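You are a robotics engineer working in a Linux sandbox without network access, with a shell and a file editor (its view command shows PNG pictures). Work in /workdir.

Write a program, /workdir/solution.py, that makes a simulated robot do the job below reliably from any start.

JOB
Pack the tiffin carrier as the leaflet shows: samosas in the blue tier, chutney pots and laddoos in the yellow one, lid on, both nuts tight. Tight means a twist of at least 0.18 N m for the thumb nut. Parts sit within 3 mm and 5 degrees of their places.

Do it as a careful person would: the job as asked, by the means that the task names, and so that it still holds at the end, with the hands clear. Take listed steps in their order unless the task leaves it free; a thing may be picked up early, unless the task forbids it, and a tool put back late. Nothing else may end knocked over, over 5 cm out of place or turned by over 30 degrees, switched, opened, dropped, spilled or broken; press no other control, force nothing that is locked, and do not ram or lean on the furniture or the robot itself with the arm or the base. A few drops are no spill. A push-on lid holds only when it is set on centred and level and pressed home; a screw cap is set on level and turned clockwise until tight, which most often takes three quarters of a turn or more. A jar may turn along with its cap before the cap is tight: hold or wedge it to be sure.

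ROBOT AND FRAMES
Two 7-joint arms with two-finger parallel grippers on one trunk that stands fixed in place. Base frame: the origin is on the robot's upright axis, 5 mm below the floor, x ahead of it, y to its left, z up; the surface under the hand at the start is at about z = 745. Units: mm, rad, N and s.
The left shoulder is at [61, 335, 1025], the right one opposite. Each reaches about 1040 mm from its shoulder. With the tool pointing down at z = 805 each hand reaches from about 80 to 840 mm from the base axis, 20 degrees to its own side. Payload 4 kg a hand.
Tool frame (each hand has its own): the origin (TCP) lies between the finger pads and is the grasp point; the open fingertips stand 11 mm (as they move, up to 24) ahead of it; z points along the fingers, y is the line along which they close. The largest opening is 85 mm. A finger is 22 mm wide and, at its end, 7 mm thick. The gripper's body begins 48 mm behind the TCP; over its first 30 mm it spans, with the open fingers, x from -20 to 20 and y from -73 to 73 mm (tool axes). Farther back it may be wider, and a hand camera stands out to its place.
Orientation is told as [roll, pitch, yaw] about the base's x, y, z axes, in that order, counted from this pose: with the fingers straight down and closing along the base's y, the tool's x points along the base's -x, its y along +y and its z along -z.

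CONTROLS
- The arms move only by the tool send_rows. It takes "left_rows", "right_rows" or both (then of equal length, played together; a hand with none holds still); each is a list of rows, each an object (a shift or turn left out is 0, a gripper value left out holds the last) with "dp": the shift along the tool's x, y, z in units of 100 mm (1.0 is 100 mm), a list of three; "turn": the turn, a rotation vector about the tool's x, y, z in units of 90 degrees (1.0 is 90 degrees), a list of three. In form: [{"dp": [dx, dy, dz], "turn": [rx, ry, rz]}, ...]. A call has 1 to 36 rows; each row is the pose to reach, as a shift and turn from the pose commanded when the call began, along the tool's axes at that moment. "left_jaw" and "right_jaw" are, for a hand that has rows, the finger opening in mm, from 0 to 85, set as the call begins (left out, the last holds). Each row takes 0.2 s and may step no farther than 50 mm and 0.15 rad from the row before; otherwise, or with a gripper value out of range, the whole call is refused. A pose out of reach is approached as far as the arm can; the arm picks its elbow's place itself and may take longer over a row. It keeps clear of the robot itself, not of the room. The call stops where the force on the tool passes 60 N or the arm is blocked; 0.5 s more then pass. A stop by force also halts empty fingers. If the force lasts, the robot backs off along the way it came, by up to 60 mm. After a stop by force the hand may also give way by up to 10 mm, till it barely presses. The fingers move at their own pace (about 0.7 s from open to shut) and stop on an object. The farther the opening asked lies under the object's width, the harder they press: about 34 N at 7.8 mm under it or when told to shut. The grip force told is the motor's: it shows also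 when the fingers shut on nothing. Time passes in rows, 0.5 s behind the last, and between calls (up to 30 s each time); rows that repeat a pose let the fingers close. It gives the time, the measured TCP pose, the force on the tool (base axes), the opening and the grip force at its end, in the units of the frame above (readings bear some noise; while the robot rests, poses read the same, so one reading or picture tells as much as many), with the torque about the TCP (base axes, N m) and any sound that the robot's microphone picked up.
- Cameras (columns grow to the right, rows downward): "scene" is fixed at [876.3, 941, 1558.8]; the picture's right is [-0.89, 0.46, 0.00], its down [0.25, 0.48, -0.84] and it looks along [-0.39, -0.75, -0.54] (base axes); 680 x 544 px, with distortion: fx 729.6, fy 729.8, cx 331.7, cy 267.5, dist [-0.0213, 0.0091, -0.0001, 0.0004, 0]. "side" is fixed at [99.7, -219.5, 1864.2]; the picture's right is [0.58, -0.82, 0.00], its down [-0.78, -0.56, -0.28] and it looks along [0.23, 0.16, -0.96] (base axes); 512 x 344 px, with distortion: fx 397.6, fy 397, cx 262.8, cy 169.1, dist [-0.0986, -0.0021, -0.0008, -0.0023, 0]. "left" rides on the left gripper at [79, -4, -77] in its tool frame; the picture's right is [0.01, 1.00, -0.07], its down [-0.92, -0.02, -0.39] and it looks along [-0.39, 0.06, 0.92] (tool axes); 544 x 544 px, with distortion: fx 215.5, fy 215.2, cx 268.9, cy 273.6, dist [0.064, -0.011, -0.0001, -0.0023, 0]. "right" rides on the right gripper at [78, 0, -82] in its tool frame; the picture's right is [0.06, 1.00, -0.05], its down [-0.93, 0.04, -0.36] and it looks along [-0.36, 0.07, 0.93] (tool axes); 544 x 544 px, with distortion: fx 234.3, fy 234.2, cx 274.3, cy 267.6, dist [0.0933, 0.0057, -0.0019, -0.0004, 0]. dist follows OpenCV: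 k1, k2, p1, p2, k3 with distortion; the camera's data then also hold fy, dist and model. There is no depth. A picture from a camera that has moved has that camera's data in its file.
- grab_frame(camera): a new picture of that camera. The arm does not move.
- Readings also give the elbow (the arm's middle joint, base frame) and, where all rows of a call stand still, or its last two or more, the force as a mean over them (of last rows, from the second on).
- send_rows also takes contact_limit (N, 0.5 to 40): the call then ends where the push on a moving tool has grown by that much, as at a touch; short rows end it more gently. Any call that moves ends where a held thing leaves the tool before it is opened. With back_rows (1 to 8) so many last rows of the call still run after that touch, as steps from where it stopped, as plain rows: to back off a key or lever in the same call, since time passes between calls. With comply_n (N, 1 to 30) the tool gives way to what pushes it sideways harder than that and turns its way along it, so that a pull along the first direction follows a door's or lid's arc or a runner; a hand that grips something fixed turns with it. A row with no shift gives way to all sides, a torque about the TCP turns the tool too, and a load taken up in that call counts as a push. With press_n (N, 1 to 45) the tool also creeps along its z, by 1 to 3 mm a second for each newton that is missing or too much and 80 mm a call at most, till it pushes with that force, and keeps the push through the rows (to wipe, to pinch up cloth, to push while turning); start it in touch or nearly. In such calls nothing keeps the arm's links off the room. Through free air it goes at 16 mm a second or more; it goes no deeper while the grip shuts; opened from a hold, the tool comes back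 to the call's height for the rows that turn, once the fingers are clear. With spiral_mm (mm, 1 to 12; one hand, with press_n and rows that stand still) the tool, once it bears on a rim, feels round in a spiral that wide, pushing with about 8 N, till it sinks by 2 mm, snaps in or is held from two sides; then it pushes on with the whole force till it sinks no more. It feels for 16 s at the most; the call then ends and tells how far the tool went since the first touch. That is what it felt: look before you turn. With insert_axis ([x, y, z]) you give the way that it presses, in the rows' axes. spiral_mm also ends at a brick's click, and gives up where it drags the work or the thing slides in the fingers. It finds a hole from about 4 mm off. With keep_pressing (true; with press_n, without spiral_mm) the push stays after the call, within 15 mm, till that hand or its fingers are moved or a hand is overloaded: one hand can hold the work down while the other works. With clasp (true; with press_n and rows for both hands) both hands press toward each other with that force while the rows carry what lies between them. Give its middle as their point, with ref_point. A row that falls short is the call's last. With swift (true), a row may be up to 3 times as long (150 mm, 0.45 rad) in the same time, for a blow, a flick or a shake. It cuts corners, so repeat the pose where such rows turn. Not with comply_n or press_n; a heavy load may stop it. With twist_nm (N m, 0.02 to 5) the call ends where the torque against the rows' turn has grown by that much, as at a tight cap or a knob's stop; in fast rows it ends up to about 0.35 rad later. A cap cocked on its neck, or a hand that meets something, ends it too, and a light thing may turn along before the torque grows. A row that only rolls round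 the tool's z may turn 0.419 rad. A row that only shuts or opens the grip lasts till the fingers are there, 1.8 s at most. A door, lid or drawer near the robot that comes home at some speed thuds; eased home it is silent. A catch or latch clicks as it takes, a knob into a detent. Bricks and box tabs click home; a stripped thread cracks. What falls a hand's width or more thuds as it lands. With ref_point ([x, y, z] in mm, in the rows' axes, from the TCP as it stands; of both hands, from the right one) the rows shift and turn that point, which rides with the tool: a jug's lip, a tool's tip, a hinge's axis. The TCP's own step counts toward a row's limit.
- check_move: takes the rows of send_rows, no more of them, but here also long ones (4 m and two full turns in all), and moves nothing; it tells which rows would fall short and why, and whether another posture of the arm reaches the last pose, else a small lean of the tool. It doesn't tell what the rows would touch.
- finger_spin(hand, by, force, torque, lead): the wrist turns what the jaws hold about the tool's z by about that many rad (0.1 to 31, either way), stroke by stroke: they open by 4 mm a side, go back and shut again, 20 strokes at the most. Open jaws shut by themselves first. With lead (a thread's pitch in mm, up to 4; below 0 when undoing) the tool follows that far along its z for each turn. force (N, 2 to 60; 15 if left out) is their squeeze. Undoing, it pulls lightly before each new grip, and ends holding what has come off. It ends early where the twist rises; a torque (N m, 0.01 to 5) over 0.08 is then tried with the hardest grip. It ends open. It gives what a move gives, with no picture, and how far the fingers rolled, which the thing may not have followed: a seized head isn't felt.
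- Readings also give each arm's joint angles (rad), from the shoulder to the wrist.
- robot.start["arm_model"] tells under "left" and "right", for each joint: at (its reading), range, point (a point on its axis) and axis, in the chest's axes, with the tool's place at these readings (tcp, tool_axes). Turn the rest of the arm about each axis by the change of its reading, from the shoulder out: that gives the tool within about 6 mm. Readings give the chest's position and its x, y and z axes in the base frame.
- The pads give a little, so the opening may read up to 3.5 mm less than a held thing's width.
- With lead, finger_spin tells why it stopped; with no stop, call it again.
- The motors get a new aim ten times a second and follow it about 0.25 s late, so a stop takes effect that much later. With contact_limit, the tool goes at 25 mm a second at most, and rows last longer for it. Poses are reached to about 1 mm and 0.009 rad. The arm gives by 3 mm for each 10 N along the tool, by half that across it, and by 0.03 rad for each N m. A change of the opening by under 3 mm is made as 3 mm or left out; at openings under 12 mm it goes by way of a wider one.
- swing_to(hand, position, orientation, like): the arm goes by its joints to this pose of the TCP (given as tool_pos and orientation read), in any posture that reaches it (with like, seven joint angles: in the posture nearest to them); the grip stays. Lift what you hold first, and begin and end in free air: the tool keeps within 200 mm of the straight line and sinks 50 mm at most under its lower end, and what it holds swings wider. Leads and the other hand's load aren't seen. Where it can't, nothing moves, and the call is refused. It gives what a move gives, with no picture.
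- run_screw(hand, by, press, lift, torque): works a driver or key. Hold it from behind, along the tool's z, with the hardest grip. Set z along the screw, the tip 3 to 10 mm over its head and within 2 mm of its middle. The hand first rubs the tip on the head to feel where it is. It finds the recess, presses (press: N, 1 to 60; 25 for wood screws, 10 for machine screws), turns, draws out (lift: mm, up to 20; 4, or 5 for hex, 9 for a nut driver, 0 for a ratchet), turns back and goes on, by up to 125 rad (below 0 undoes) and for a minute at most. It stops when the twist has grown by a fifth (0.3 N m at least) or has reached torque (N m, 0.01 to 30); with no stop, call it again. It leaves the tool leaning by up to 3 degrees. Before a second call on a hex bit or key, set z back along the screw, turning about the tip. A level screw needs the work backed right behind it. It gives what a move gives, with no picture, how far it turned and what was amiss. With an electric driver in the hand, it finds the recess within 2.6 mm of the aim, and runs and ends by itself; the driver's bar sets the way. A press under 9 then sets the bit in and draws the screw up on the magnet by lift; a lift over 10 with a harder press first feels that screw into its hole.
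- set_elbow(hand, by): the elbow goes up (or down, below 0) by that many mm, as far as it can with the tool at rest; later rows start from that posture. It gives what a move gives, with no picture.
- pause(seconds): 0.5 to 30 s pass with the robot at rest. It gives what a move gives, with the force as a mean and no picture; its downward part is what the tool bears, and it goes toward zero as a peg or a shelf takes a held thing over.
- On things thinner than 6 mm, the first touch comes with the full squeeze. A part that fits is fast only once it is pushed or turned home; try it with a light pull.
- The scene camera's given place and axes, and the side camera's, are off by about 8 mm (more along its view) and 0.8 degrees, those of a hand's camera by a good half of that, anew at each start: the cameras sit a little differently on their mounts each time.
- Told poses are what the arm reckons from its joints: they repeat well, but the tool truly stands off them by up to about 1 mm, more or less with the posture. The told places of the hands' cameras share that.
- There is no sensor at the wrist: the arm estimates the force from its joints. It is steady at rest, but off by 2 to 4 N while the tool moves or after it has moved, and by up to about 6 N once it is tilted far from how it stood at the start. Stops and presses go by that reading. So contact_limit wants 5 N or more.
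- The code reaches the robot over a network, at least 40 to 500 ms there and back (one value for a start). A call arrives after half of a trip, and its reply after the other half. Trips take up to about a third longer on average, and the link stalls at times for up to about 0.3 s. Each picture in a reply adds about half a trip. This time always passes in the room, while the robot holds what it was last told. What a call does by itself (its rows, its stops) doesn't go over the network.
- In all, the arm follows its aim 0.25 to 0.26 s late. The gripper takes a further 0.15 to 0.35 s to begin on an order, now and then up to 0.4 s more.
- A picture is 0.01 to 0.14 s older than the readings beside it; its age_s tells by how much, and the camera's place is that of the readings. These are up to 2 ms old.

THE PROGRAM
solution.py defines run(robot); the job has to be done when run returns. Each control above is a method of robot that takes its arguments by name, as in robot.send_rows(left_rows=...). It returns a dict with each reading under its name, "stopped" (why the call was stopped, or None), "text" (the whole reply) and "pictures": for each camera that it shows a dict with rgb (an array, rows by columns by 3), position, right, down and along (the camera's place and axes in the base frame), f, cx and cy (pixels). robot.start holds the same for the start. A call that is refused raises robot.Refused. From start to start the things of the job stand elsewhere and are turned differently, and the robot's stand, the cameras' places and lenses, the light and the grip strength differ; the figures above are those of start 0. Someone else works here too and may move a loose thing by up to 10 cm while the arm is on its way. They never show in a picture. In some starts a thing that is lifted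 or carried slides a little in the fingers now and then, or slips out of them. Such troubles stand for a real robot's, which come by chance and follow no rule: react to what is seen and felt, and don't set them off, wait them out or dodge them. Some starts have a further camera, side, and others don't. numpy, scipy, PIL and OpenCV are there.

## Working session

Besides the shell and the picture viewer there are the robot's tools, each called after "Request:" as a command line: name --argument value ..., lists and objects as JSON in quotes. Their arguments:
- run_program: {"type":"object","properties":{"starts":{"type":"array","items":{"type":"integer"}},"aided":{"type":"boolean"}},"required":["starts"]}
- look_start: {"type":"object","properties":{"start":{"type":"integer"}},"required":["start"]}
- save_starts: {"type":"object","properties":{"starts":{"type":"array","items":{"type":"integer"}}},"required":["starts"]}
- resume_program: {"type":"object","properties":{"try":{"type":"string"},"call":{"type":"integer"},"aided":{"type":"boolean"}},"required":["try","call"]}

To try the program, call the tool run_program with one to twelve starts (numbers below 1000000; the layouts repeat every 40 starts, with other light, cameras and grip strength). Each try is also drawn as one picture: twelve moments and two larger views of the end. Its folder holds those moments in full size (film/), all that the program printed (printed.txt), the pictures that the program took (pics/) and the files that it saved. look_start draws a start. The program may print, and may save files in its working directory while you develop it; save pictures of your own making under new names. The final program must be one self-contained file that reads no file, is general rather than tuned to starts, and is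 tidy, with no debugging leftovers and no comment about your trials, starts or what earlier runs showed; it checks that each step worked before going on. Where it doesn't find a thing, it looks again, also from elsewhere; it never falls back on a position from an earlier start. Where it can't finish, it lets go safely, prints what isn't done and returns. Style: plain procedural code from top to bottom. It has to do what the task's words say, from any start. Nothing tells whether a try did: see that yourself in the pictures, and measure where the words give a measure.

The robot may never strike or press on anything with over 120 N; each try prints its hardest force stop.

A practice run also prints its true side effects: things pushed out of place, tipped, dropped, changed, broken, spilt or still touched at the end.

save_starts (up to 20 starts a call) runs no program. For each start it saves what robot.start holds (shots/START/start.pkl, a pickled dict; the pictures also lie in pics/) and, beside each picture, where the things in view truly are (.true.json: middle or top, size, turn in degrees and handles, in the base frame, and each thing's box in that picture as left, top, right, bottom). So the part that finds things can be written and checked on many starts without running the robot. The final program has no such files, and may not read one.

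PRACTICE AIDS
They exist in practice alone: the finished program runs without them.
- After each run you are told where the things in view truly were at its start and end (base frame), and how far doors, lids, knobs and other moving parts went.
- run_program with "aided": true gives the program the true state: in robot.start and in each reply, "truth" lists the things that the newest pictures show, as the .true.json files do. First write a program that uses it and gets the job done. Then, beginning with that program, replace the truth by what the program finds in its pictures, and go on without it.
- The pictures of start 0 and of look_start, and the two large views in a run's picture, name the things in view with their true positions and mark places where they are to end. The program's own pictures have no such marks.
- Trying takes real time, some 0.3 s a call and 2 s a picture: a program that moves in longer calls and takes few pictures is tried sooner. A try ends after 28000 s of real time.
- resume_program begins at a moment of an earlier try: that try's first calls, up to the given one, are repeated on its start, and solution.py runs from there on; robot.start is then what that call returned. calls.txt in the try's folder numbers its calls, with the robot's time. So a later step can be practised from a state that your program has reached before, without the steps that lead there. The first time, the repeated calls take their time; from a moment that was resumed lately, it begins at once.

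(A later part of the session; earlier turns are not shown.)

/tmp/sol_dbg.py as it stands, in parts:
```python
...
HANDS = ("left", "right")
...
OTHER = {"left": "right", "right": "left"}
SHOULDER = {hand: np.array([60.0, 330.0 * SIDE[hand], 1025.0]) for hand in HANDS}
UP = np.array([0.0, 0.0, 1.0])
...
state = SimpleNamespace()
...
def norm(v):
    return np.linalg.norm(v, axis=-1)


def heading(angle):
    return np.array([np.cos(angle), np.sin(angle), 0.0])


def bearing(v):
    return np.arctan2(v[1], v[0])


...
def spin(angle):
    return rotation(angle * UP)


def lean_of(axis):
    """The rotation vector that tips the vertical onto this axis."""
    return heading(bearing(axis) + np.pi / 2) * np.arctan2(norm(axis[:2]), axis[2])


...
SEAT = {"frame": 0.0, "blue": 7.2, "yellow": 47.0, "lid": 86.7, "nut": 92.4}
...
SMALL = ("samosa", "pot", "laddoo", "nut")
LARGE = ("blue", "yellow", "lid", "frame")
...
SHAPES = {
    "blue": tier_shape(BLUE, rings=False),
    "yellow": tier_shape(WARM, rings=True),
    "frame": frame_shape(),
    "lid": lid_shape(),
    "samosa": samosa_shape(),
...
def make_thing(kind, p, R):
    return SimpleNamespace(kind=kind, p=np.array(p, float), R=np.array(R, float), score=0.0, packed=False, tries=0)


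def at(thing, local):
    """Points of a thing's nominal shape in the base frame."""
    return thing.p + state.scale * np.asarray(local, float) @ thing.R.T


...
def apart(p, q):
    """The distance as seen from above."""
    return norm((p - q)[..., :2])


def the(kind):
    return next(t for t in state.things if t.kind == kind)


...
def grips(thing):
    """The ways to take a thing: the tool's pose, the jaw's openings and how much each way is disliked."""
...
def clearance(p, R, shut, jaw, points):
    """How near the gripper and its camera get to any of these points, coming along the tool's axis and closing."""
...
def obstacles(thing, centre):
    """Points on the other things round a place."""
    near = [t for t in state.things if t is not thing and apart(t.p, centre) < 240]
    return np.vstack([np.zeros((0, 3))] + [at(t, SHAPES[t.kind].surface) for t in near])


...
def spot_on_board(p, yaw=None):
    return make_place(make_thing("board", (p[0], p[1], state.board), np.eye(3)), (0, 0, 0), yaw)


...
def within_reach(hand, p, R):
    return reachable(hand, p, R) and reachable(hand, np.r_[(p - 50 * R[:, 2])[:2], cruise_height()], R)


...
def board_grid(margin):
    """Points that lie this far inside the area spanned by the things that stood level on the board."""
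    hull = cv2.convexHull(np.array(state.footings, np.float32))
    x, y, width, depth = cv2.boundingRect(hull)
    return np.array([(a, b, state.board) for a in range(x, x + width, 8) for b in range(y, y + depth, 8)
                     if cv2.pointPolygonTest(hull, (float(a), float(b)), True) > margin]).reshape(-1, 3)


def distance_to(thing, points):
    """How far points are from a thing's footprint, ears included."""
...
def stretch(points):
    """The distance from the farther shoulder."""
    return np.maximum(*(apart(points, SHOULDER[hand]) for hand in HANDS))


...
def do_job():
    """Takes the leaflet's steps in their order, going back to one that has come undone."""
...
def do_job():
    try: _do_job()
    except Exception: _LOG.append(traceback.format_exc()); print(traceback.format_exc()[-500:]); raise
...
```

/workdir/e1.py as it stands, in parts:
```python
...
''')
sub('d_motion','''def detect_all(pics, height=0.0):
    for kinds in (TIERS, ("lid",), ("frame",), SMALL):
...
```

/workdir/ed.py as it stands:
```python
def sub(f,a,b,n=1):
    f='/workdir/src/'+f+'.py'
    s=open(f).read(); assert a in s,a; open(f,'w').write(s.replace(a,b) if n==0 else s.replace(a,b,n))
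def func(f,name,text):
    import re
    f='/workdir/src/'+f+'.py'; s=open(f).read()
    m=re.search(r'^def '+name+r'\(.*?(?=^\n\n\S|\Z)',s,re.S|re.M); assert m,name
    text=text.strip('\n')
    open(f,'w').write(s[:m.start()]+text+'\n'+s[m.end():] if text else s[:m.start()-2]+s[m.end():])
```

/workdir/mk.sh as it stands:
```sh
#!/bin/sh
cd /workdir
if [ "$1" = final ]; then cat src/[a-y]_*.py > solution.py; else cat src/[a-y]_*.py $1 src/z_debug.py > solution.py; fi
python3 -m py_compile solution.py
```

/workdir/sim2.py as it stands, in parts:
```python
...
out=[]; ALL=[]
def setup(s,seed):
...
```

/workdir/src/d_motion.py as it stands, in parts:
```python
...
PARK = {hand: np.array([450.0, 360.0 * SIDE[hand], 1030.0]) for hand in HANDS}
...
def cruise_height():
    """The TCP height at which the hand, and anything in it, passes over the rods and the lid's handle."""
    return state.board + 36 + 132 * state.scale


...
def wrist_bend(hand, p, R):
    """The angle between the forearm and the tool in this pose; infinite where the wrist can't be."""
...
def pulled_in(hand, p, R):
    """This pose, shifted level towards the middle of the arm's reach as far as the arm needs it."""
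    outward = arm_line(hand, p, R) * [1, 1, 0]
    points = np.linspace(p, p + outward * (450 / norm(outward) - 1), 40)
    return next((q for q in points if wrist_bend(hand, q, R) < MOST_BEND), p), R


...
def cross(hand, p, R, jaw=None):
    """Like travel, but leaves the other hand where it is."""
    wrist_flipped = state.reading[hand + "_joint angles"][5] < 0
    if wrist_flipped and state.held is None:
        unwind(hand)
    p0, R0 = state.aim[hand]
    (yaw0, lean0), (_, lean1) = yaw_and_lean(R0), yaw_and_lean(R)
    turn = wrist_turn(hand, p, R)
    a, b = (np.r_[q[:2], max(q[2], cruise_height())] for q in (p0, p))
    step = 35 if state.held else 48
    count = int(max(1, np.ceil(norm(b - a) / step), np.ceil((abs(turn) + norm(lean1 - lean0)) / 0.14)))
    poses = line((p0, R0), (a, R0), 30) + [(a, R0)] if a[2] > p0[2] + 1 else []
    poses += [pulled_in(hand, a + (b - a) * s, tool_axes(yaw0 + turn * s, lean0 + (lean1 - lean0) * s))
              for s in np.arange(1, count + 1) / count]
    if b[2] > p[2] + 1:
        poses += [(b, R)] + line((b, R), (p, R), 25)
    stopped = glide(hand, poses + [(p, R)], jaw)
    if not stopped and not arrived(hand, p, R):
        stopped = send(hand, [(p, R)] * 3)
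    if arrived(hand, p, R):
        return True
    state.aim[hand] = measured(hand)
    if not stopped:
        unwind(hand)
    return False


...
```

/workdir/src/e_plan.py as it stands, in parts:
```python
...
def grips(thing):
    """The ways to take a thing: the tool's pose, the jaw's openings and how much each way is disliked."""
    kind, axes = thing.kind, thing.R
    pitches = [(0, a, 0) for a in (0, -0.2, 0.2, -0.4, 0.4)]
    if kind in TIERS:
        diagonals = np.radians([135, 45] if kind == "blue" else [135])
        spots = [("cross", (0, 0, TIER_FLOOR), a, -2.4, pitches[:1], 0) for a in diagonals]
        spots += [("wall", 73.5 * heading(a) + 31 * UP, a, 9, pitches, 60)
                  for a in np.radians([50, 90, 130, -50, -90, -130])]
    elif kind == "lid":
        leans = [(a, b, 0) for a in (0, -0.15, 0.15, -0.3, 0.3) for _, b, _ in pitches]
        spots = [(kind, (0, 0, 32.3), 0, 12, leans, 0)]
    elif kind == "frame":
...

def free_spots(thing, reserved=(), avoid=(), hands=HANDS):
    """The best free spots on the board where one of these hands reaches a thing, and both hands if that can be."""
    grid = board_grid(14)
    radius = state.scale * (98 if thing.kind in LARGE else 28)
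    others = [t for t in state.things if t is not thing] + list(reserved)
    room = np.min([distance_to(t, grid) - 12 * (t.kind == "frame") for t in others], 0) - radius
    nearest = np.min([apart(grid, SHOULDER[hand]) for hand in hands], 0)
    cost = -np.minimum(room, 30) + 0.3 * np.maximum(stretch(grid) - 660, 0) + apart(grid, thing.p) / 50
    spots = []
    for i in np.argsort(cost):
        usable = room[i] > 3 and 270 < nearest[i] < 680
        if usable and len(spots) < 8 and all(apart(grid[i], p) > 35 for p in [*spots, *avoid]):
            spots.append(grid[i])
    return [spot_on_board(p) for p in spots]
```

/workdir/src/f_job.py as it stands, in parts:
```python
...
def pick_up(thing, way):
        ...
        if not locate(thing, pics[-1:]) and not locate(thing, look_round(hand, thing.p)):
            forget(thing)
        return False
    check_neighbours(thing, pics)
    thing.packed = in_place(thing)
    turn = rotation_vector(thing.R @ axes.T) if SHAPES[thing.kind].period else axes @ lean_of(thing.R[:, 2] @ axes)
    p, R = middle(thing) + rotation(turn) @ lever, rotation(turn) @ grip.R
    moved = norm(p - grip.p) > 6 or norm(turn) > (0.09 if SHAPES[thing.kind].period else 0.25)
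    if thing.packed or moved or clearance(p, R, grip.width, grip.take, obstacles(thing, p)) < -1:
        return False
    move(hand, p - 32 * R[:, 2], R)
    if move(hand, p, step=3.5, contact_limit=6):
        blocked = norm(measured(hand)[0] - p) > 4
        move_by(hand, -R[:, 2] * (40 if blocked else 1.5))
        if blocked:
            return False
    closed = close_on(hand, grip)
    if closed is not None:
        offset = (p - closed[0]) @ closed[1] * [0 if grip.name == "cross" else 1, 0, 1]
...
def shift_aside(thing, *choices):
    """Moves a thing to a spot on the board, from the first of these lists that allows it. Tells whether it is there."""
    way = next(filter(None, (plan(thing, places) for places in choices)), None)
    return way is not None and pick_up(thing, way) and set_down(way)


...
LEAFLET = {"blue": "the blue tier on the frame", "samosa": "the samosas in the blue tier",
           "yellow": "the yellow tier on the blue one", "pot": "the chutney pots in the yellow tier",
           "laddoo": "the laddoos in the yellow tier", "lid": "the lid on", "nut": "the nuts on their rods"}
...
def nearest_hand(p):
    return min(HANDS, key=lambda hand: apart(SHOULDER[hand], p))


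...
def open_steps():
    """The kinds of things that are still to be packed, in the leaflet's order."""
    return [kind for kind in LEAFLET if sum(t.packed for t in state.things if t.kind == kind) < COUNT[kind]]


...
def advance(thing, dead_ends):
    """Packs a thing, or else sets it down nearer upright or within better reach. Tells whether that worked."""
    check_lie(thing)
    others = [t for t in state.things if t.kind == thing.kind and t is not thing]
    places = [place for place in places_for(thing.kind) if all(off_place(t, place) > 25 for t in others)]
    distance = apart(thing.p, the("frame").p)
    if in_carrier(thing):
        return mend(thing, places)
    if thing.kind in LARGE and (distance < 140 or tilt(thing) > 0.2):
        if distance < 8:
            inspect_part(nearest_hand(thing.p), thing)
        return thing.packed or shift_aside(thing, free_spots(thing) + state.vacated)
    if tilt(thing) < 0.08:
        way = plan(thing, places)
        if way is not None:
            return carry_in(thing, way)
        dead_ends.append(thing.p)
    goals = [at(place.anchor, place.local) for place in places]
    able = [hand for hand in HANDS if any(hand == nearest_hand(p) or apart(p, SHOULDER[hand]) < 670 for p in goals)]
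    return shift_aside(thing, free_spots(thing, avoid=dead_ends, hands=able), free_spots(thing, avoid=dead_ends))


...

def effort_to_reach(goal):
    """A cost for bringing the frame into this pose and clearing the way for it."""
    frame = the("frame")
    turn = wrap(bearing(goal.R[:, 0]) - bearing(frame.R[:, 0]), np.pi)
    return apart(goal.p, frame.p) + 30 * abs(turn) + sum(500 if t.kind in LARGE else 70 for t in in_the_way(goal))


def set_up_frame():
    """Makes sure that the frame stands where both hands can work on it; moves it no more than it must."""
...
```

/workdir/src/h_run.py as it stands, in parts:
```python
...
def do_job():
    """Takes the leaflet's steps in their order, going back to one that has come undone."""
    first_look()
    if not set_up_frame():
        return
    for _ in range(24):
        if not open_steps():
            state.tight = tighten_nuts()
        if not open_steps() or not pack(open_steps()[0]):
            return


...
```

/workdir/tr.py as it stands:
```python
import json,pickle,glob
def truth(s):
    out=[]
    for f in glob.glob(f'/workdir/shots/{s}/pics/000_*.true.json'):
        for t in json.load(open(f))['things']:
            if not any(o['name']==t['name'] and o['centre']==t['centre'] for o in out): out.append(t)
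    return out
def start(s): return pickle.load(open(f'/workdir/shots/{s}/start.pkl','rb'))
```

```bash
cd /workdir && cat > t14.py <<'E'
from sim2 import *
import sim2
_plan=dev.plan
def plan(t,places):
    w=_plan(t,places)
    if t.kind=='nut':
        print('  plan',t.p[:2].round(),[round(apart(t.p,SHOULDER[h])) for h in HANDS],[(at(q.anchor,q.local)[:2].round(),[round(apart(at(q.anchor,q.local),SHOULDER[h])) for h in HANDS]) for q in places[:2]],w and w.hand)
    return w
dev.plan=plan
for s,seed in ((24,0),(5,2)):
    setup(s,seed); dev.do_job(); print()
E
python3 t14.py | cut -c1-200 | head -50; grep -E "plan nut" runs/063_start144/log.txt | cut -c1-170
```

```text
  plan [492. -90.] [603, 494] [(array([439.,  73.]), [458, 553]), (array([439., 113.]), [437, 583])] right
  plan [439.  73.] [458, 553] [(array([519., -22.]), [578, 553]), (array([ 519., -200.]), [701, 477])] left
  plan [335. 263.] [283, 654] [(array([ 519., -200.]), [701, 477])] None
  plan [335. 263.] [283, 654] [(array([359., 233.]), [314, 637]), (array([399., 233.]), [353, 657])] left
  plan [359. 233.] [314, 637] [(array([ 519., -200.]), [701, 477])] None
  plan [359. 233.] [314, 637] [(array([391., 217.]), [350, 639]), (array([359., 193.]), [329, 602])] left
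  plan [391. 217.] [350, 639] [(array([ 519., -200.]), [701, 477])] None
  plan [391. 217.] [350, 639] [(array([407., 185.]), [376, 621]), (array([359., 193.]), [329, 602])] left
  plan [407. 185.] [376, 621] [(array([ 519., -200.]), [701, 477])] None
  plan [407. 185.] [376, 621] [(array([391., 153.]), [375, 586]), (array([439., 201.]), [400, 652])] left
  plan [391. 153.] [375, 586] [(array([ 519., -200.]), [701, 477])] right

  plan [ 578. -274.] [796, 521] [(array([622.,  87.]), [612, 700]), (array([536., -71.]), [622, 542])] right
  plan [ 816. -300.] [984, 756] [(array([622.,  87.]), [612, 700])] None
  plan [ 816. -300.] [984, 756] [] None
  plan [ 816. -300.] [984, 756] [(array([ 579., -144.]), [703, 551]), (array([ 619., -136.]), [728, 592])] right
  plan [ 587. -184.] [736, 547] [(array([622.,  87.]), [612, 700])] None
  plan [ 587. -184.] [736, 547] [] None
  plan [ 587. -184.] [736, 547] [(array([ 579., -144.]), [703, 551]), (array([ 619., -136.]), [728, 592])] right
  plan [ 619. -136.] [728, 592] [(array([622.,  87.]), [612, 700])] None
  plan [ 619. -136.] [728, 592] [] None
  plan [ 619. -136.] [728, 592] [(array([ 579., -144.]), [703, 551]), (array([ 659., -120.]), [749, 635])] right
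  plan [ 659. -120.] [749, 635] [(array([622.,  87.]), [612, 700])] None
  plan [ 659. -120.] [749, 635] [] None
  plan [ 659. -120.] [749, 635] [(array([ 579., -144.]), [703, 551]), (array([691., -96.]), [761, 673])] right
  plan [ 627. -176.] [760, 588] [(array([622.,  87.]), [612, 700])] None
  plan [ 627. -176.] [760, 588] [] None
  plan [ 627. -176.] [760, 588] [(array([ 579., -144.]), [703, 551]), (array([691., -96.]), [761, 673])] right
  plan [691. -96.] [761, 673] [(array([622.,  87.]), [612, 700])] None
  plan [691. -96.] [761, 673] [] None
  plan [691. -96.] [761, 673] [(array([ 579., -144.]), [703, 551]), (array([ 587., -224.]), [765, 538])] right
  plan [ 587. -224.] [765, 538] [(array([622.,  87.]), [612, 700])] None
  plan [ 587. -224.] [765, 538] [] None
  plan [ 587. -224.] [765, 538] [(array([ 579., -144.]), [703, 551]), (array([ 659., -160.]), [774, 623])] right
  plan [ 659. -160.] [774, 623] [(array([622.,  87.]), [612, 700])] None
  plan [ 659. -160.] [774, 623] [] None
  plan [ 659. -160.] [774, 623] [(array([ 579., -144.]), [703, 551]), (array([ 691., -136.]), [784, 660])] right
  plan [ 691. -136.] [784, 660] [(array([622.,  87.]), [612, 700])] None
  plan [ 691. -136.] [784, 660] [] None
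  plan [ 691. -136.] [784, 660] [(array([ 579., -144.]), [703, 551]), (array([ 627., -216.]), [787, 578])] right
  plan [ 627. -216.] [787, 578] [(array([622.,  87.]), [612, 700])] None
  plan [ 627. -216.] [787, 578] [] None
  plan [ 627. -216.] [787, 578] [(array([ 579., -144.]), [703, 551]), (array([ 603., -256.]), [799, 548])] right
  plan [ 603. -256.] [799, 548] [(array([622.,  87.]), [612, 700])] None
  plan [ 603. -256.] [799, 548] [] None
  plan [ 603. -256.] [799, 548] [(array([ 579., -144.]), [703, 551]), (array([ 659., -200.]), [800, 613])] right
  plan [ 659. -200.] [800, 613] [(array([622.,  87.]), [612, 700])] None
  plan [ 659. -200.] [800, 613] [] None
  plan [ 659. -200.] [800, 613] [(array([ 579., -144.]), [703, 551]), (array([ 691., -176.]), [809, 650])] right
  plan [ 691. -176.] [809, 650] [(array([622.,  87.]), [612, 700])] None
44 68 p18 plan nut[492.  -89.6 748.5] y-0.0 t0.0 s0.89 E[ 0.   0.4 -0.2  0.   0. ] [8] = way(right c13 nut lean0.00 to board[438.   72.  748.9]) 
723 980 p132   plan nut[437.6  72.  749.9] y-0.1 t0.0 s0.95 E[-0.4 -0.   1.1  0.   0. ] [2] = way(left c18 nut lean0.00 to frame[519.3 -22.  851.1]) 
752 1026 p138   plan nut[334.5 262.5 748.9] y0.0 t0.0 s0.84 E[-0.5 -0.5  0.1  0.   0. ] [1] = None 
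752 1026 p138   plan nut[334.5 262.5 748.9] y0.0 t0.0 s0.84 E[-0.5 -0.5  0.1  0.   0. ] [8] = way(left c7 nut lean0.00 to board[358.  232.  748.9]) 
777 1061 p143   plan nut[357.7 233.6 749.5] y0.3 t0.0 s0.94 E[-0.3 -0.4  0.7  0.   0. ] [1] = None 
777 1061 p143   plan nut[357.7 233.6 749.5] y0.3 t0.0 s0.94 E[-0.3 -0.4  0.7  0.   0. ] [8] = way(left c8 nut lean0.00 to board[382.  208.  748.9]) 
801 1100 p148   plan nut[381.7 208.5 749.3] y0.4 t0.0 s0.91 E[-0.3  0.5  0.6  0.   0. ] [1] = None 
801 1100 p148   plan nut[381.7 208.5 749.3] y0.4 t0.0 s0.91 E[-0.3  0.5  0.6  0.   0. ] [8] = way(left c9 nut lean0.00 to board[414.  224.  748.9]) 
821 1131 p153   plan nut[414.3 224.1 749.6] y0.7 t0.0 s0.87 E[-0.7  0.1  0.8  0.   0. ] [1] = None 
821 1131 p153   plan nut[414.3 224.1 749.6] y0.7 t0.0 s0.87 E[-0.7  0.1  0.8  0.   0. ] [8] = way(left c9 nut lean0.00 to board[430.  192.  748.9]) 
839 1160 p158   plan nut[431.  192.6 749.3] y0.6 t0.0 s0.87 E[-0.  -0.4  0.6  0.   0. ] [1] = None 
839 1160 p158   plan nut[431.  192.6 749.3] y0.6 t0.0 s0.87 E[-0.  -0.4  0.6  0.   0. ] [8] = way(left c10 nut lean0.00 to board[406.  168.  748.9]) 
860 1196 p163   plan nut[406.6 168.3 749.1] y0.5 t0.0 s0.92 E[-0.4  0.3  0.4  0.   0. ] [1] = None 
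860 1196 p163   plan nut[406.6 168.3 749.1] y0.5 t0.0 s0.92 E[-0.4  0.3  0.4  0.   0. ] [8] = way(left c10 nut lean0.00 to board[438.  152.  748.9]) 
880 1231 p168   plan nut[439.  152.4 749. ] y0.5 t0.0 s0.92 E[-0.   0.4  0.3  0.   0. ] [1] = way(right c23 nut lean0.00 to frame[ 516.6 -199.9  851.1]) 
```

```bash
cd /workdir && cat > e2.py <<'E'
from ed import *
func('e_plan','free_spots','''def free_spots(thing, reserved=(), avoid=(), hands=HANDS):
    """The best free spots on the board where one of these hands reaches a thing, and both hands if that can be."""
    grid = board_grid(14)
    radius = state.scale * (98 if thing.kind in LARGE else 28)
    others = [t for t in state.things if t is not thing] + list(reserved)
    room = np.min([distance_to(t, grid) - 12 * (t.kind == "frame") for t in others], 0) - radius
    cost = -np.minimum(room, 30) + 0.3 * np.maximum(stretch(grid) - 660, 0) + apart(grid, thing.p) / 50
    spots = []
    for p in grid[[i for i in np.argsort(cost) if room[i] > 3]]:
        if len(spots) < 8 and all(apart(p, q) > 35 for q in [*spots, *avoid]) and any(at_hand(h, p) for h in hands):
            spots.append(p)
    return [spot_on_board(p) for p in spots]
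''')
sub('e_plan','''def free_spots(''','''def at_hand(hand, p):
    """Whether a hand works at this point with ease, fingers down, while the other one is parked."""
    return 270 < apart(p, SHOULDER[hand]) < 675 and apart(p, PARK[OTHER[hand]]) > 215


def free_spots(''')
sub('f_job','''hand == nearest_hand(p) or apart(p, SHOULDER[hand]) < 670 for p in goals''','''hand == nearest_hand(p) or at_hand(hand, p) for p in goals''')
sub('e_plan','''    pitches = [(0, a, 0) for a in (0, -0.2, 0.2, -0.4, 0.4)]
''','''    pitches = [(0, a, 0) for a in (0, -0.2, 0.2, -0.4, 0.4) + (-0.55, 0.55, -0.7, 0.7) * (kind in SMALL)]
''')
sub('f_job','''def effort_to_reach(''','''def boxed_in(thing):
    """Whether no hand could take a small thing beside the carrier, as high as that will be when its turn comes."""
    frame = the("frame")
    earlier = list(LEAFLET)[:list(LEAFLET).index(thing.kind)]
    parts = [frame] + [make_thing(kind, at(frame, SEAT[kind] * UP), frame.R) for kind in earlier if kind in LARGE]
    points = np.vstack([at(part, SHAPES[part.kind].surface) for part in parts])
    return not any(clearance(grip.p, grip.R, grip.width, grip.take, points) > 6 and within_reach(hand, grip.p, grip.R)
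                   for grip in grips(thing) if grip.cost < 30 for hand in HANDS)


def effort_to_reach(''')
sub('h_run','''        return
    for _ in range(24):''','''        return
    for thing in [t for t in state.things if t.kind in SMALL and apart(t.p, the("frame").p) < 200 and boxed_in(t)]:
        shift_aside(thing, free_spots(thing))
    for _ in range(24):''')
E
python3 e2.py; export OMP_NUM_THREADS=1; (timeout 560 python3 sim2.py 0,1,3,5 > /tmp/s0.txt 2>&1 &) ; timeout 560 python3 sim2.py 2,4,6 > /tmp/s2.txt 2>&1; sleep 20; cat /tmp/s0.txt /tmp/s2.txt
```

```text
0 1 True [591 -88] fr [580 -42] 2s *sam:r15 *fra:r16 *nut:r72/0.4 *nut:r35/0.2
0 2 True [ 479 -118] fr [544 -89] 2s *fra:r13
0 3 True [ 474 -118] fr [ 518 -115] 2s *fra:r12 *sam:r25/0.1
0 4 True [ 443 -139] fr [ 497 -134] 2s *fra:r12 *lad:l7 *nut:r43/0.2
0 5 True [454 -39] fr [569 -18] 2s *fra:r15
0 9 True [ 390 -105] fr [ 421 -118] 1s *lad:l30/0.4 *nut:r54/0.4
0 10 True [695 -83] fr [591 -30] 1s *sam:r20 *fra:r17 *sam:r50/0.2 yel:r97/0.2W lid:l47/0.3 *nut:r36/0.2
0 11 True [ 447 -223] fr [ 456 -174] 2s *fra:r12 *lad:l16
0 12 True [ 446 -177] fr [ 467 -166] 2s *fra:r12
0 13 True [ 460 -171] fr [ 489 -157] 1s *sam:r26/0.1
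0 14 True [576 -28] fr [607   3] 2s *fra:r17 *nut:r32/0.2
0 16 True [471 -77] fr [549  35] 2s *fra:r15
0 17 True [ 607 -165] fr [ 514 -122] 2s *sam:r13 *fra:r16 *sam:r71/0.4 *pot:l13 *lad:r38/0.2 *nut:r32/0.2
0 18 True [ 481 -167] fr [ 526 -104] 3s *lad:r15 *fra:r14
0 19 True [ 498 -153] fr [ 486 -144] 3s *sam:r23 *pot:r13 *fra:r11
0 20 True [478 -80] fr [542 -63] 1s *pot:l8
0 21 True [ 569 -130] fr [579 -41] 1s *fra:r14
0 23 True [475 -32] fr [530 -22] 1s *pot:l18/0.2
0 24 True [501 -95] fr [ 519 -111] 3s *nut:r13 *fra:r15 *lad:r53/0.2 *nut:l7
0 25 True [ 447 -197] fr [ 461 -167] 2s *fra:r11
0 26 True [ 485 -102] fr [ 505 -132] 2s *fra:r11 *pot:l8
0 27 True [ 683 -146] fr [592 -28] 2s *sam:r18 *sam:r17 *fra:r18 *pot:r47/0.2 lid:l46/0.2 *nut:l45/0.4 *nut:l43/0.4
0 28 True [ 636 -140] fr [599  10] 1s *sam:r15 *fra:r16 *nut:l46/0.4
0 29 True [ 493 -171] fr [ 511 -124] 2s *fra:r14 *pot:l15 *nut:r40/0.2
0 31 True [427 -23] fr [457 -28] 1s *pot:l18/0.2
0 32 True [525 -37] fr [559 -31] 1s *nut:r38/0.4
0 33 True [ 472 -114] fr [527 -98] 1s *sam:r24/0.1
0 34 True [ 650 -121] fr [587 -24] 2s *sam:r27/0.2 *pot:r14 *fra:r16 *sam:r44/0.2 *nut:r49/0.2 *pot:l26/0.1 lid:l34/0.1
0 35 True [ 599 -155] fr [ 528 -102] 2s *sam:r13 *fra:r15 *sam:r45/0.2 *nut:r33/0.2
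0 36 True [652 -70] fr [607   4] 1s *sam:r15 *fra:r31/0.2 *pot:l15 *nut:l55/0.2 *nut:r51/0.4
0 37 True [639 -82] fr [591 -19] 2s *lad:r18 *fra:r15 *lad:l37/0.2 lid:r40/0.1 *nut:r46/0.4
0 38 True [411 -28] fr [454 -13] 1s *lad:l18/0.2
0 39 True [532 -73] fr [563 -60] 1s *fra:r14
2 5 False [ 672 -164] fr [579   8] 6s *sam:r15 *sam:r20 *fra:r30/0.2 lid:l42/0.2 *nut:r33/0.2 *nut:r25 *nut:r16 *nut:r15 *nut:r14 *nut:r17 *nut:r17 *nut:r15 *nut:r16 *nut:r15 *nut:r14 *nut:r16 *nut:r15 *nut:r14 *nut:r17 *nut:r16
6 13 False [ 660 -176] fr [558 -72] 2s *sam:r13 *nut:r15 *fra:r17 NO-samosa[ 822 -102]t
2 of 120
```

```bash
cd /workdir && sleep 45; tail -n +34 /tmp/s0.txt; cat > t14.py <<'E'
from sim2 import *
B=setup(5,2); dev.set_up_frame()
print(B.p,np.degrees(bearing(B.R[:,0])),[ (t.kind,t.p.round()) for t in state.things]); print(cv2.convexHull(np.array(state.footings,np.float32))[:,0])
state.things=[t for t in state.things if t.kind in('frame','nut')]
g=board_grid(14); fr=the('frame'); room=distance_to(fr,g)-12-28
ok=[p for p,r in zip(g,room) if r>3 and at_hand('left',p)]; print(len(ok),ok[:5])
E
python3 t14.py; ./mk.sh
```

```text
0 of 160
[ 672.84 -164.14  748.  ] -89.0 [('frame', array([579.,   8., 748.])), ('blue', array([ 599., -409.,  748.])), ('yellow', array([ 788., -447.,  748.])), ('samosa', array([ 634., -216.,  748.])), ('samosa', array([523., 221., 740.])), ('samosa', array([ 579., -152.,  748.])), ('samosa', array([ 707., -256.,  748.])), ('pot', array([ 745., -324.,  748.])), ('laddoo', array([622., 242., 740.])), ('pot', array([572., 122., 748.])), ('laddoo', array([620., -92., 748.])), ('lid', array([748.,  21., 748.])), ('nut', array([ 816., -300.,  748.])), ('nut', array([ 578., -274.,  748.]))]
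[[ 815.84 -300.14]
 [ 809.84 -141.14]
 [ 747.84   20.86]
 [ 571.84  121.86]
 [ 539.84   38.86]
 [ 578.   -274.05]
 [ 598.84 -409.14]
 [ 787.84 -447.14]]
0 []
```

Request:
run_program --starts '[35,34]' --aided true

```text
start 35: the program ran to its end; ended at 1410 s after 874 calls; force stops 0; side effects: none; picture: runs/066_start35/film.png
truly, at the start (base frame, mm): tiffin frame middle [637.0, -149.0, 804.0], turned -90.0 degrees; blue tier middle [519.0, -424.0, 770.0], turned 22.0 degrees; yellow tier middle [710.0, -438.0, 770.0], turned 94.0 degrees; samosa middle [464.0, 12.0, 760.0], turned -130.0 degrees; samosa middle [497.0, -102.0, 760.0], turned -165.0 degrees; samosa middle [492.0, -253.0, 760.0], turned -108.0 degrees; samosa middle [784.0, -135.0, 754.0], turned -111.0 degrees; chutney pot middle [440.0, 212.0, 766.0], turned -10.0 degrees; laddoo middle [566.0, 22.0, 766.0], turned 109.0 degrees; chutney pot middle [537.0, 213.0, 766.0], turned -136.0 degrees; laddoo middle [471.0, 121.0, 766.0], turned -110.0 degrees; tiffin lid middle [647.0, 107.0, 770.0], turned 123.0 degrees; thumb nut middle [781.0, -232.0, 751.0], turned 103.0 degrees; thumb nut middle [575.0, -281.0, 757.0], turned 135.0 degrees; grey pastry board middle [599.0, -155.0, 746.0], turned -86.0 degrees
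truly, at the end (base frame, mm): tiffin frame middle [527.0, -99.0, 804.0], turned -91.0 degrees; blue tier middle [526.0, -99.0, 778.0], turned 89.0 degrees; yellow tier middle [526.0, -99.0, 818.0], turned 89.0 degrees; samosa middle [560.0, -136.0, 772.0], turned -137.0 degrees; samosa middle [501.0, -131.0, 772.0], turned -106.0 degrees; samosa middle [503.0, -66.0, 772.0], turned -76.0 degrees; samosa middle [562.0, -63.0, 772.0], turned -45.0 degrees; chutney pot middle [557.0, -130.0, 818.0], turned -37.0 degrees; laddoo middle [494.0, -129.0, 818.0], turned 113.0 degrees; chutney pot middle [495.0, -67.0, 818.0], turned -170.0 degrees; laddoo middle [559.0, -68.0, 818.0], turned -98.0 degrees; tiffin lid middle [526.0, -99.0, 859.0], turned 89.0 degrees; thumb nut middle [529.0, -10.0, 852.0], turned -137.0 degrees; thumb nut middle [525.0, -187.0, 852.0], turned 79.0 degrees; grey pastry board middle [599.0, -155.0, 746.0], turned -86.0 degrees
The tiffin carrier is packed and both nuts are tight.
cpu 33 (-534.9, 345) (438.0, 11) {'elbow!': 5, 'set_down': 4, 'settle': 16, 'pick_up!': 1, 'unwind': 1}

start 34: the program ran to its end; ended at 1631 s after 974 calls; force stops 0; side effects: none; picture: runs/066_start34/film.png
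truly, at the start (base frame, mm): tiffin frame middle [702.0, -118.0, 794.0], turned 150.0 degrees; blue tier middle [557.0, -377.0, 761.0], turned 60.0 degrees; yellow tier middle [784.0, -416.0, 761.0], turned 68.0 degrees; samosa middle [521.0, 72.0, 751.0], turned -120.0 degrees; samosa middle [581.0, -42.0, 751.0], turned -12.0 degrees; samosa middle [530.0, -137.0, 751.0], turned 164.0 degrees; samosa middle [745.0, -258.0, 751.0], turned 153.0 degrees; chutney pot middle [507.0, -33.0, 757.0], turned -62.0 degrees; laddoo middle [555.0, 246.0, 756.0], turned 162.0 degrees; chutney pot middle [620.0, 284.0, 754.0], turned -76.0 degrees; laddoo middle [514.0, 148.0, 756.0], turned 98.0 degrees; tiffin lid middle [747.0, 148.0, 760.0], turned 137.0 degrees; thumb nut middle [685.0, -9.0, 748.0], turned -134.0 degrees; thumb nut middle [682.0, -247.0, 748.0], turned -150.0 degrees; grey pastry board middle [650.0, -121.0, 737.0], turned -92.0 degrees
truly, at the end (base frame, mm): tiffin frame middle [585.0, -25.0, 794.0], turned 89.0 degrees; blue tier middle [586.0, -25.0, 768.0], turned 89.0 degrees; yellow tier middle [585.0, -24.0, 809.0], turned -91.0 degrees; samosa middle [619.0, -62.0, 763.0], turned -137.0 degrees; samosa middle [617.0, -2.0, 763.0], turned -166.0 degrees; samosa middle [561.0, -57.0, 763.0], turned -104.0 degrees; samosa middle [553.0, 11.0, 763.0], turned 43.0 degrees; chutney pot middle [616.0, -56.0, 808.0], turned -127.0 degrees; laddoo middle [617.0, 6.0, 808.0], turned 145.0 degrees; chutney pot middle [556.0, 8.0, 808.0], turned -36.0 degrees; laddoo middle [554.0, -56.0, 808.0], turned 75.0 degrees; tiffin lid middle [586.0, -25.0, 848.0], turned 88.0 degrees; thumb nut middle [583.0, -112.0, 842.0], turned 156.0 degrees; thumb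 nut middle [588.0, 63.0, 842.0], turned 65.0 degrees; grey pastry board middle [650.0, -121.0, 737.0], turned -92.0 degrees
The tiffin carrier is packed and both nuts are tight.
cpu 36 (-479.0, 33) (459.0, 11) {'elbow!': 7, 'set_down': 6, 'settle': 15}
```

```bash
cd /workdir && python3 ev.py 066; grep -E "thud|left the tool|SHORT|blocked|stops so|unwind" runs/066*/log.txt | cut -c1-240; grep -n -B12 -A22 "unwind" runs/066_start35/log.txt | cut -c1-210; grep -E ">pick_up.*board" runs/066_start3[45]/log.txt | cut -c1-200
```

```text
066_start34 s 1.2/1 s 0.9/1 s 1.8/2 s 1.6/0 c 0.5/0 c 0.7/0 l 1.4/0 l 0.9/0
066_start35 s 1.7/2 s 1.8/1 s 0.3/0 s 1.9/1 c 0.2/0 c 0.6/0 l 0.8/0 l 0.9/0
  call 294 s135 [-0.1  2.8  0.   0. ] -> [-0.1 -0.1  0.   0. ]
runs/066_start35/log.txt:748 1073 p147     SHORT right [583.6  55.4 824.9] [ 774.9 -230.1  854.3] [ 92.3 113.5 788.3] [0.175, 1.388, -0.733, 0.023, 0.824, 1.74, 2.258] True 2.21
runs/066_start35/log.txt:749 1074 p147     SHORT right [583.6  55.4 824.9] [ 775.1 -230.2  854.3] [ 92.3 113.5 788.3] [0.175, 1.386, -0.733, 0.023, 0.824, 1.74, 2.258] True 2.21
runs/066_start35/log.txt:751 1081 p147     unwind right = None 
349-737 1050 p145     . r {'contact_limit': 6} [774.8, -231.9, 775.2] F [-1.0, -3.0, 3.1] T 0.04  w 38.3 0.3 stopped in row 11 (right hand): the force on the tool changed by as much as was asked; the commanded 
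350-738 1054 p145   pick_up = False 
351-738 1054 p145   plan nut[ 782.1 -232.6  744.1] y0.3 t0.0 s0.88 E[ 1.1 -0.6  0.2  0.  10. ] [1] = None 
352-738 1054 p145   plan nut[ 782.1 -232.6  744.1] y0.3 t0.0 s0.88 E[ 1.1 -0.6  0.2  0.  10. ] [8] = way(right c32 nut lean0.20 to board[584.   49.  749.4]) 
353-738 1054 p145   >pick_up nut[ 782.1 -232.6  744.1] y0.3 t0.0 s0.88 E[ 1.1 -0.6  0.2  0.  10. ] way(right c32 nut lean0.20 to board[584.   49.  749.4])
354-743 1063 p147     locate nut[ 779.7 -231.7  743. ] y0.3 t10.5 s0.82 E[-0.  -0.1 -0.9  0.  10. ] [2] = True 
355-745 1065 p147     . r {'contact_limit': 6} [780.0, -229.5, 774.3] F [0.4, -3.2, 3.2] T 0.07  w 38.3 0.1 
356-747 1072 p147   pick_up = True 
357-747 1072 p147   >set_down way(right c32 nut lean0.20 to board[584.   49.  749.4])
358-748 1073 p147     SHORT right [583.6  55.4 824.9] [ 774.9 -230.1  854.3] [ 92.3 113.5 788.3] [0.175, 1.388, -0.733, 0.023, 0.824, 1.74, 2.258] True 2.21
359-749 1074 p147     SHORT right [583.6  55.4 824.9] [ 775.1 -230.2  854.3] [ 92.3 113.5 788.3] [0.175, 1.386, -0.733, 0.023, 0.824, 1.74, 2.258] True 2.21
360-751 1076 p147       . r {'hand': 'right', 'position': [450.0, -360.0, 1030.0], 'orientation': [0, 0, -1.0], 'like': [0, 0.25, 0, 1.65, 0, 1.25, 2.141592653589793]} [449.9, -360.0, 1029.8] F [0.0, -2.4, 0.8]
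361:751 1081 p147     unwind right = None 
362-753 1085 p148     fit_in_hand right [1] = None nut[584.2  48.9 793.6] y-44.7 t0.2 s0.94 E[ 0.2 -0.1 -0.3  0.   3. ] in[ 0.   0.2 31.2]
363-754 1085 p148     . r {'contact_limit': 7} [583.5, 54.5, 783.3] F [-0.5, -4.0, 0.9] T 0.08  w 26.4 41.3 
364-755 1088 p148     . r {'contact_limit': 5} [583.8, 54.7, 780.5] F [0.3, -4.4, 2.5] T 0.11  w 26.4 40.9 
365-761 1098 p150     locate nut[584.3  48.9 749.6] y-44.7 t0.0 s0.97 E[ 0.3 -0.1 -0.2  0.   0. ] [2] = True 
366-761 1098 p150   set_down = True 
367-761 1098 p150   plan nut[584.3  48.9 749.6] y-44.7 t0.0 s0.97 E[ 0.3 -0.1 -0.2  0.   0. ] [1] = way(right c24 nut lean0.00 to frame[527.3 -12.1 850.3]) 
368-761 1098 p150   >pick_up nut[584.3  48.9 749.6] y-44.7 t0.0 s0.97 E[ 0.3 -0.1 -0.2  0.   0. ] way(right c24 nut lean0.00 to frame[527.3 -12.1 850.3])
369-765 1103 p152     locate nut[584.3  48.6 749.4] y-44.7 t0.0 s0.94 E[ 0.3 -0.4 -0.4  0.   0. ] [2] = True 
370-767 1105 p152     . r {'contact_limit': 6} [584.2, 48.0, 775.6] F [0.5, -0.9, 2.8] T 0.0  w 38.9 0.0 
371-769 1111 p152   pick_up = True 
372-769 1111 p152   >put_into_carrier way(right c24 nut lean0.00 to frame[527.3 -12.1 850.3])
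373-773 1116 p154     fit_in_hand right [2] = None nut[458.7 -61.2 893.8] y-89.7 t0.3 s0.82 E[-0.4 -1.2 -1.1  0.   0. ] in[-0.1  0.5 26.1]
374-773 1116 p154       locate lid[ 525.6 -100.3  838.9] y89.5 t0.0 s0.75P E[-0.4 -0.3 -0.1 -0.5  0. ] [2] = True 
375-773 1116 p154     locate_carrier [2] = True frame[ 525.7 -100.4  750.2] y90.0 t0.0 s0.84P E[-0.3 -0.4  0.3  1.   0. ]
376-774 1119 p154     >feel_in way(right c24 nut lean0.00 to frame[525.7 -12.2 851. ]) [525.8 -11.7 877.2]  7.99543952567228
377-777 1124 p154       settle right [525.8 -11.7 889.2]  0.0 = None e[-0.1  0.  -0.2] [-4.9 -2.3  4.7]
378-778 1124 p154       . r {'contact_limit': 5} [525.7, -11.6, 880.7] F [2.1, -2.7, 2.3] T 0.01  w 25.7 34.5 
379-779 1127 p154       . r {'contact_limit': 6} [525.6, -11.1, 875.4] F [-0.7, -1.2, 1.7] T -0.01  w 25.7 34.6 
380-779 1129 p154     feel_in = True 
381-781 1133 p154   put_into_carrier = True 
382-785 1136 p156       locate lid[525.5 -99.8 838.5] y89.9 t0.0 s0.71P E[-0.5 -0.8 -0.5 -0.1  0. ] [2] = True 
383-785 1136 p156     locate_carrier [2] = True frame[525.7 -99.7 749.6] y90.1 t0.0 s0.84P E[-0.3 -0.7 -0.3  0.1  0. ]
runs/066_start34/log.txt:43 77 p18 >pick_up samosa[579.2 -47.5 741.2] y78.3 t0.0 s0.94 E[-0.6  0.1  0.7  0.3  0. ] way(right c28 samosa lean0.20 to board[ 555.  -217.   740.9])
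runs/066_start34/log.txt:78 148 p25 >pick_up pot[507.3 -32.9 740.9] y0.0 t0.0 s0.83 E[ 0.3  0.1 -0.2  0.   0. ] way(right c21 pot lean0.00 to board[ 627.  -225.   740.9])
runs/066_start34/log.txt:111 196 p32 >pick_up frame[ 701.6 -117.9  741.2] y150.1 t0.0 s0.75 E[-0.5  0.1  0.7  0.1  0. ] way(right c17 frame lean0.00 to board[587.  -25.  740.9])
runs/066_start34/log.txt:131 230 p38 >pick_up samosa[ 531.9 -131.4  741.4] y14.2 t0.0 s0.93 E[0.3 0.1 0.9 0.2 0. ] way(right c45 samosa lean0.20 to board[603.  175.  740.9])
runs/066_start34/log.txt:189 312 p45 >pick_up nut[684.3  -9.4 740.7] y0.0 t0.0 s0.84 E[-0.7 -0.4 -0.2  0.   0. ] way(right c52 nut lean0.20 to board[ 659.  -153.   740.9])
runs/066_start34/log.txt:576 897 p111   >pick_up pot[620.  278.7 739.3] y0.3 t19.8 s0.82 E[-0.8 -1.   0.2  0.  17. ] way(left c22 pot lean0.00 to board[587.  143.  740.9])
runs/066_start35/log.txt:41 68 p18 >pick_up samosa[495.5 -95.7 749.8] y44.8 t0.0 s0.95 E[-0.   0.7  0.4 -0.2  0. ] way(right c13 samosa lean0.00 to board[520.   73.  749.4])
runs/066_start35/log.txt:76 135 p25 >pick_up frame[ 636.9 -148.7  749.9] y89.8 t0.0 s0.75 E[-0.1  0.3  0.  -0.2  0. ] way(right c15 frame lean0.00 to board[ 528.  -103.   749.4])
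runs/066_start35/log.txt:296 444 p69   >pick_up samosa[ 775.4 -134.8  745.1] y98.6 t23.1 s0.79 E[ 0.3  0.4  0.9 -0.4 21. ] way(right c43 samosa lean0.26 to board[ 504.  -263.   749.4])
runs/066_start35/log.txt:731 1042 p143   >pick_up nut[ 779.5 -232.5  742.5] y0.4 t11.4 s0.83 E[-0.1 -0.5 -1.4  0.  10. ] way(right c32 nut lean0.15 to board[488.   65.  749.4])
runs/066_start35/log.txt:738 1054 p145   >pick_up nut[ 782.1 -232.6  744.1] y0.3 t0.0 s0.88 E[ 1.1 -0.6  0.2  0.  10. ] way(right c32 nut lean0.20 to board[584.   49.  749.4])
```

```bash
cd /workdir && cat > e3.py <<'E'
from ed import *
sub('d_motion','''    a, b = (np.r_[q[:2], max(q[2], cruise_height())] for q in (p0, p))
''','''    a, b = (pulled_in(hand, np.r_[q[:2], max(q[2], cruise_height())], axes)[0] for q, axes in ((p0, R0), (p, R)))
''')
sub('f_job','''    if thing.packed or moved or clearance(p, R, grip.width, grip.take, obstacles(thing, p)) < -1:
        return False
''','''    cramped = clearance(p, R, grip.width, grip.take, obstacles(thing, p)) < -1
    if thing.packed or moved or cramped or wrist_bend(hand, p, R) == np.inf:
        return False
''')
func('f_job','boxed_in','''def boxed_in(thing):
    """Whether a small thing would be hard to take beside the carrier, as high as that will be when its turn comes."""
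    frame = the("frame")
    earlier = list(LEAFLET)[:list(LEAFLET).index(thing.kind)]
    parts = [frame] + [make_thing(kind, at(frame, SEAT[kind] * UP), frame.R) for kind in earlier if kind in LARGE]
    points = np.vstack([at(part, SHAPES[part.kind].surface) for part in parts])
    steep = [grip for grip in grips(thing) if norm(lean_of(-grip.R[:, 2])) < 0.5]
    return not any(clearance(grip.p, grip.R, grip.width, grip.take, points) > 5 and within_reach(hand, grip.p, grip.R)
                   for grip in steep for hand in HANDS)
''')
E
python3 e3.py; cat > t14.py <<'E'
from sim2 import *
_b=dev.boxed_in
def b(t):
    r=_b(t)
    if r: print(s,t.kind,t.p[:2].round(),round(apart(t.p,the('frame').p)),round(distance_to(the('frame'),t.p[None])[0]))
    return r
dev.boxed_in=b; dev.pack=lambda k:False
for s in range(40):
    setup(s,0); dev.do_job()
E
python3 t14.py; grep -n -B3 -A3 "def boxed_in" src/f_job.py | head -20
```

```text
34 nut [685.  -9.] 99 23
532-            if t.kind != "frame" and apart(t.p, frame.p) < 230 and distance_to(t, edge).min() < 10]
533-
534-
535:def boxed_in(thing):
536-    """Whether a small thing would be hard to take beside the carrier, as high as that will be when its turn comes."""
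537-    frame = the("frame")
538-    earlier = list(LEAFLET)[:list(LEAFLET).index(thing.kind)]
```

```bash
cd /workdir && cat > e4.py <<'E'
from ed import *
sub('h_run','''    for thing in [t for t in state.things if t.kind in SMALL and apart(t.p, the("frame").p) < 200 and boxed_in(t)]:
        shift_aside(thing, free_spots(thing))
''','''    make_room()
''')
s=open('src/f_job.py').read()
i=s.index('def boxed_in('); j=s.index('def effort_to_reach(')
b=s[i:j]; s=s[:i]+s[j:]
s=s.rstrip('\n')+'\n\n\n'+b+'''def make_room():
    """Moves the things away from the frame that the growing carrier would box in."""
    for _ in range(6):
        near = [t for t in state.things if t.kind in SMALL and apart(t.p, the("frame").p) < 200]
        thing = next(filter(boxed_in, near), None)
        if thing is None:
            return
        state.setbacks = 0 if shift_aside(thing, free_spots(thing)) else state.setbacks + 1
'''
open('src/f_job.py','w').write(s)
E
python3 e4.py; cat > sim3.py <<'E'
from sim2 import *
_adv=dev.advance
D={}
def adv(t,de):
    if t is D.get('t'):
        D['t']=None; rng=D['rng']; B=D['B']
        for _ in range(200):
            p=t.p+rng.uniform(30,100)*heading(rng.uniform(0,6.3)); r=(28 if t.kind=='samosa' else 97 if t.kind in LARGE else SHAPES[t.kind].radius)
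            l=np.abs((p-B.p)@B.R)[:2]
            if all(distance_to(o,p[None])[0]>r+8 for o in state.things if o is not t) and l[0]<380 and l[1]<172:
                t.p=np.r_[p[:2],state.board]; t.R=spin(bearing(t.R[:,0])); out.append('MOVED '+t.kind+str(p[:2].astype(int))); break
    return _adv(t,de)
dev.advance=adv
n=bad=0
for seed in map(int,sys.argv[1].split(',')):
  for s in range(40):
    B=setup(s,0); out.clear(); rng=np.random.default_rng(seed*77+s); c=[t for t in state.things if t.kind!='frame']
    D.update(t=c[rng.integers(len(c))],rng=rng,B=B)
    dev.do_job(); ok=not open_steps(); n+=1; bad+=not ok
    if not ok or len(out)>11: print(seed,s,ok,'fr',the('frame').p[:2].astype(int),' '.join(out[:20]),flush=True)
print(bad,'of',n)
E
export OMP_NUM_THREADS=1; (timeout 560 python3 sim3.py 0,1,3,5 > /tmp/s0.txt 2>&1 &) ; timeout 560 python3 sim3.py 2,4,6,7 > /tmp/s2.txt 2>&1; sleep 15; cat /tmp/s0.txt /tmp/s2.txt
```

```text
0 of 160
0 of 160
```

```bash
cd /workdir && ./mk.sh && python3 lint.py
```

```text
undefined run error
```

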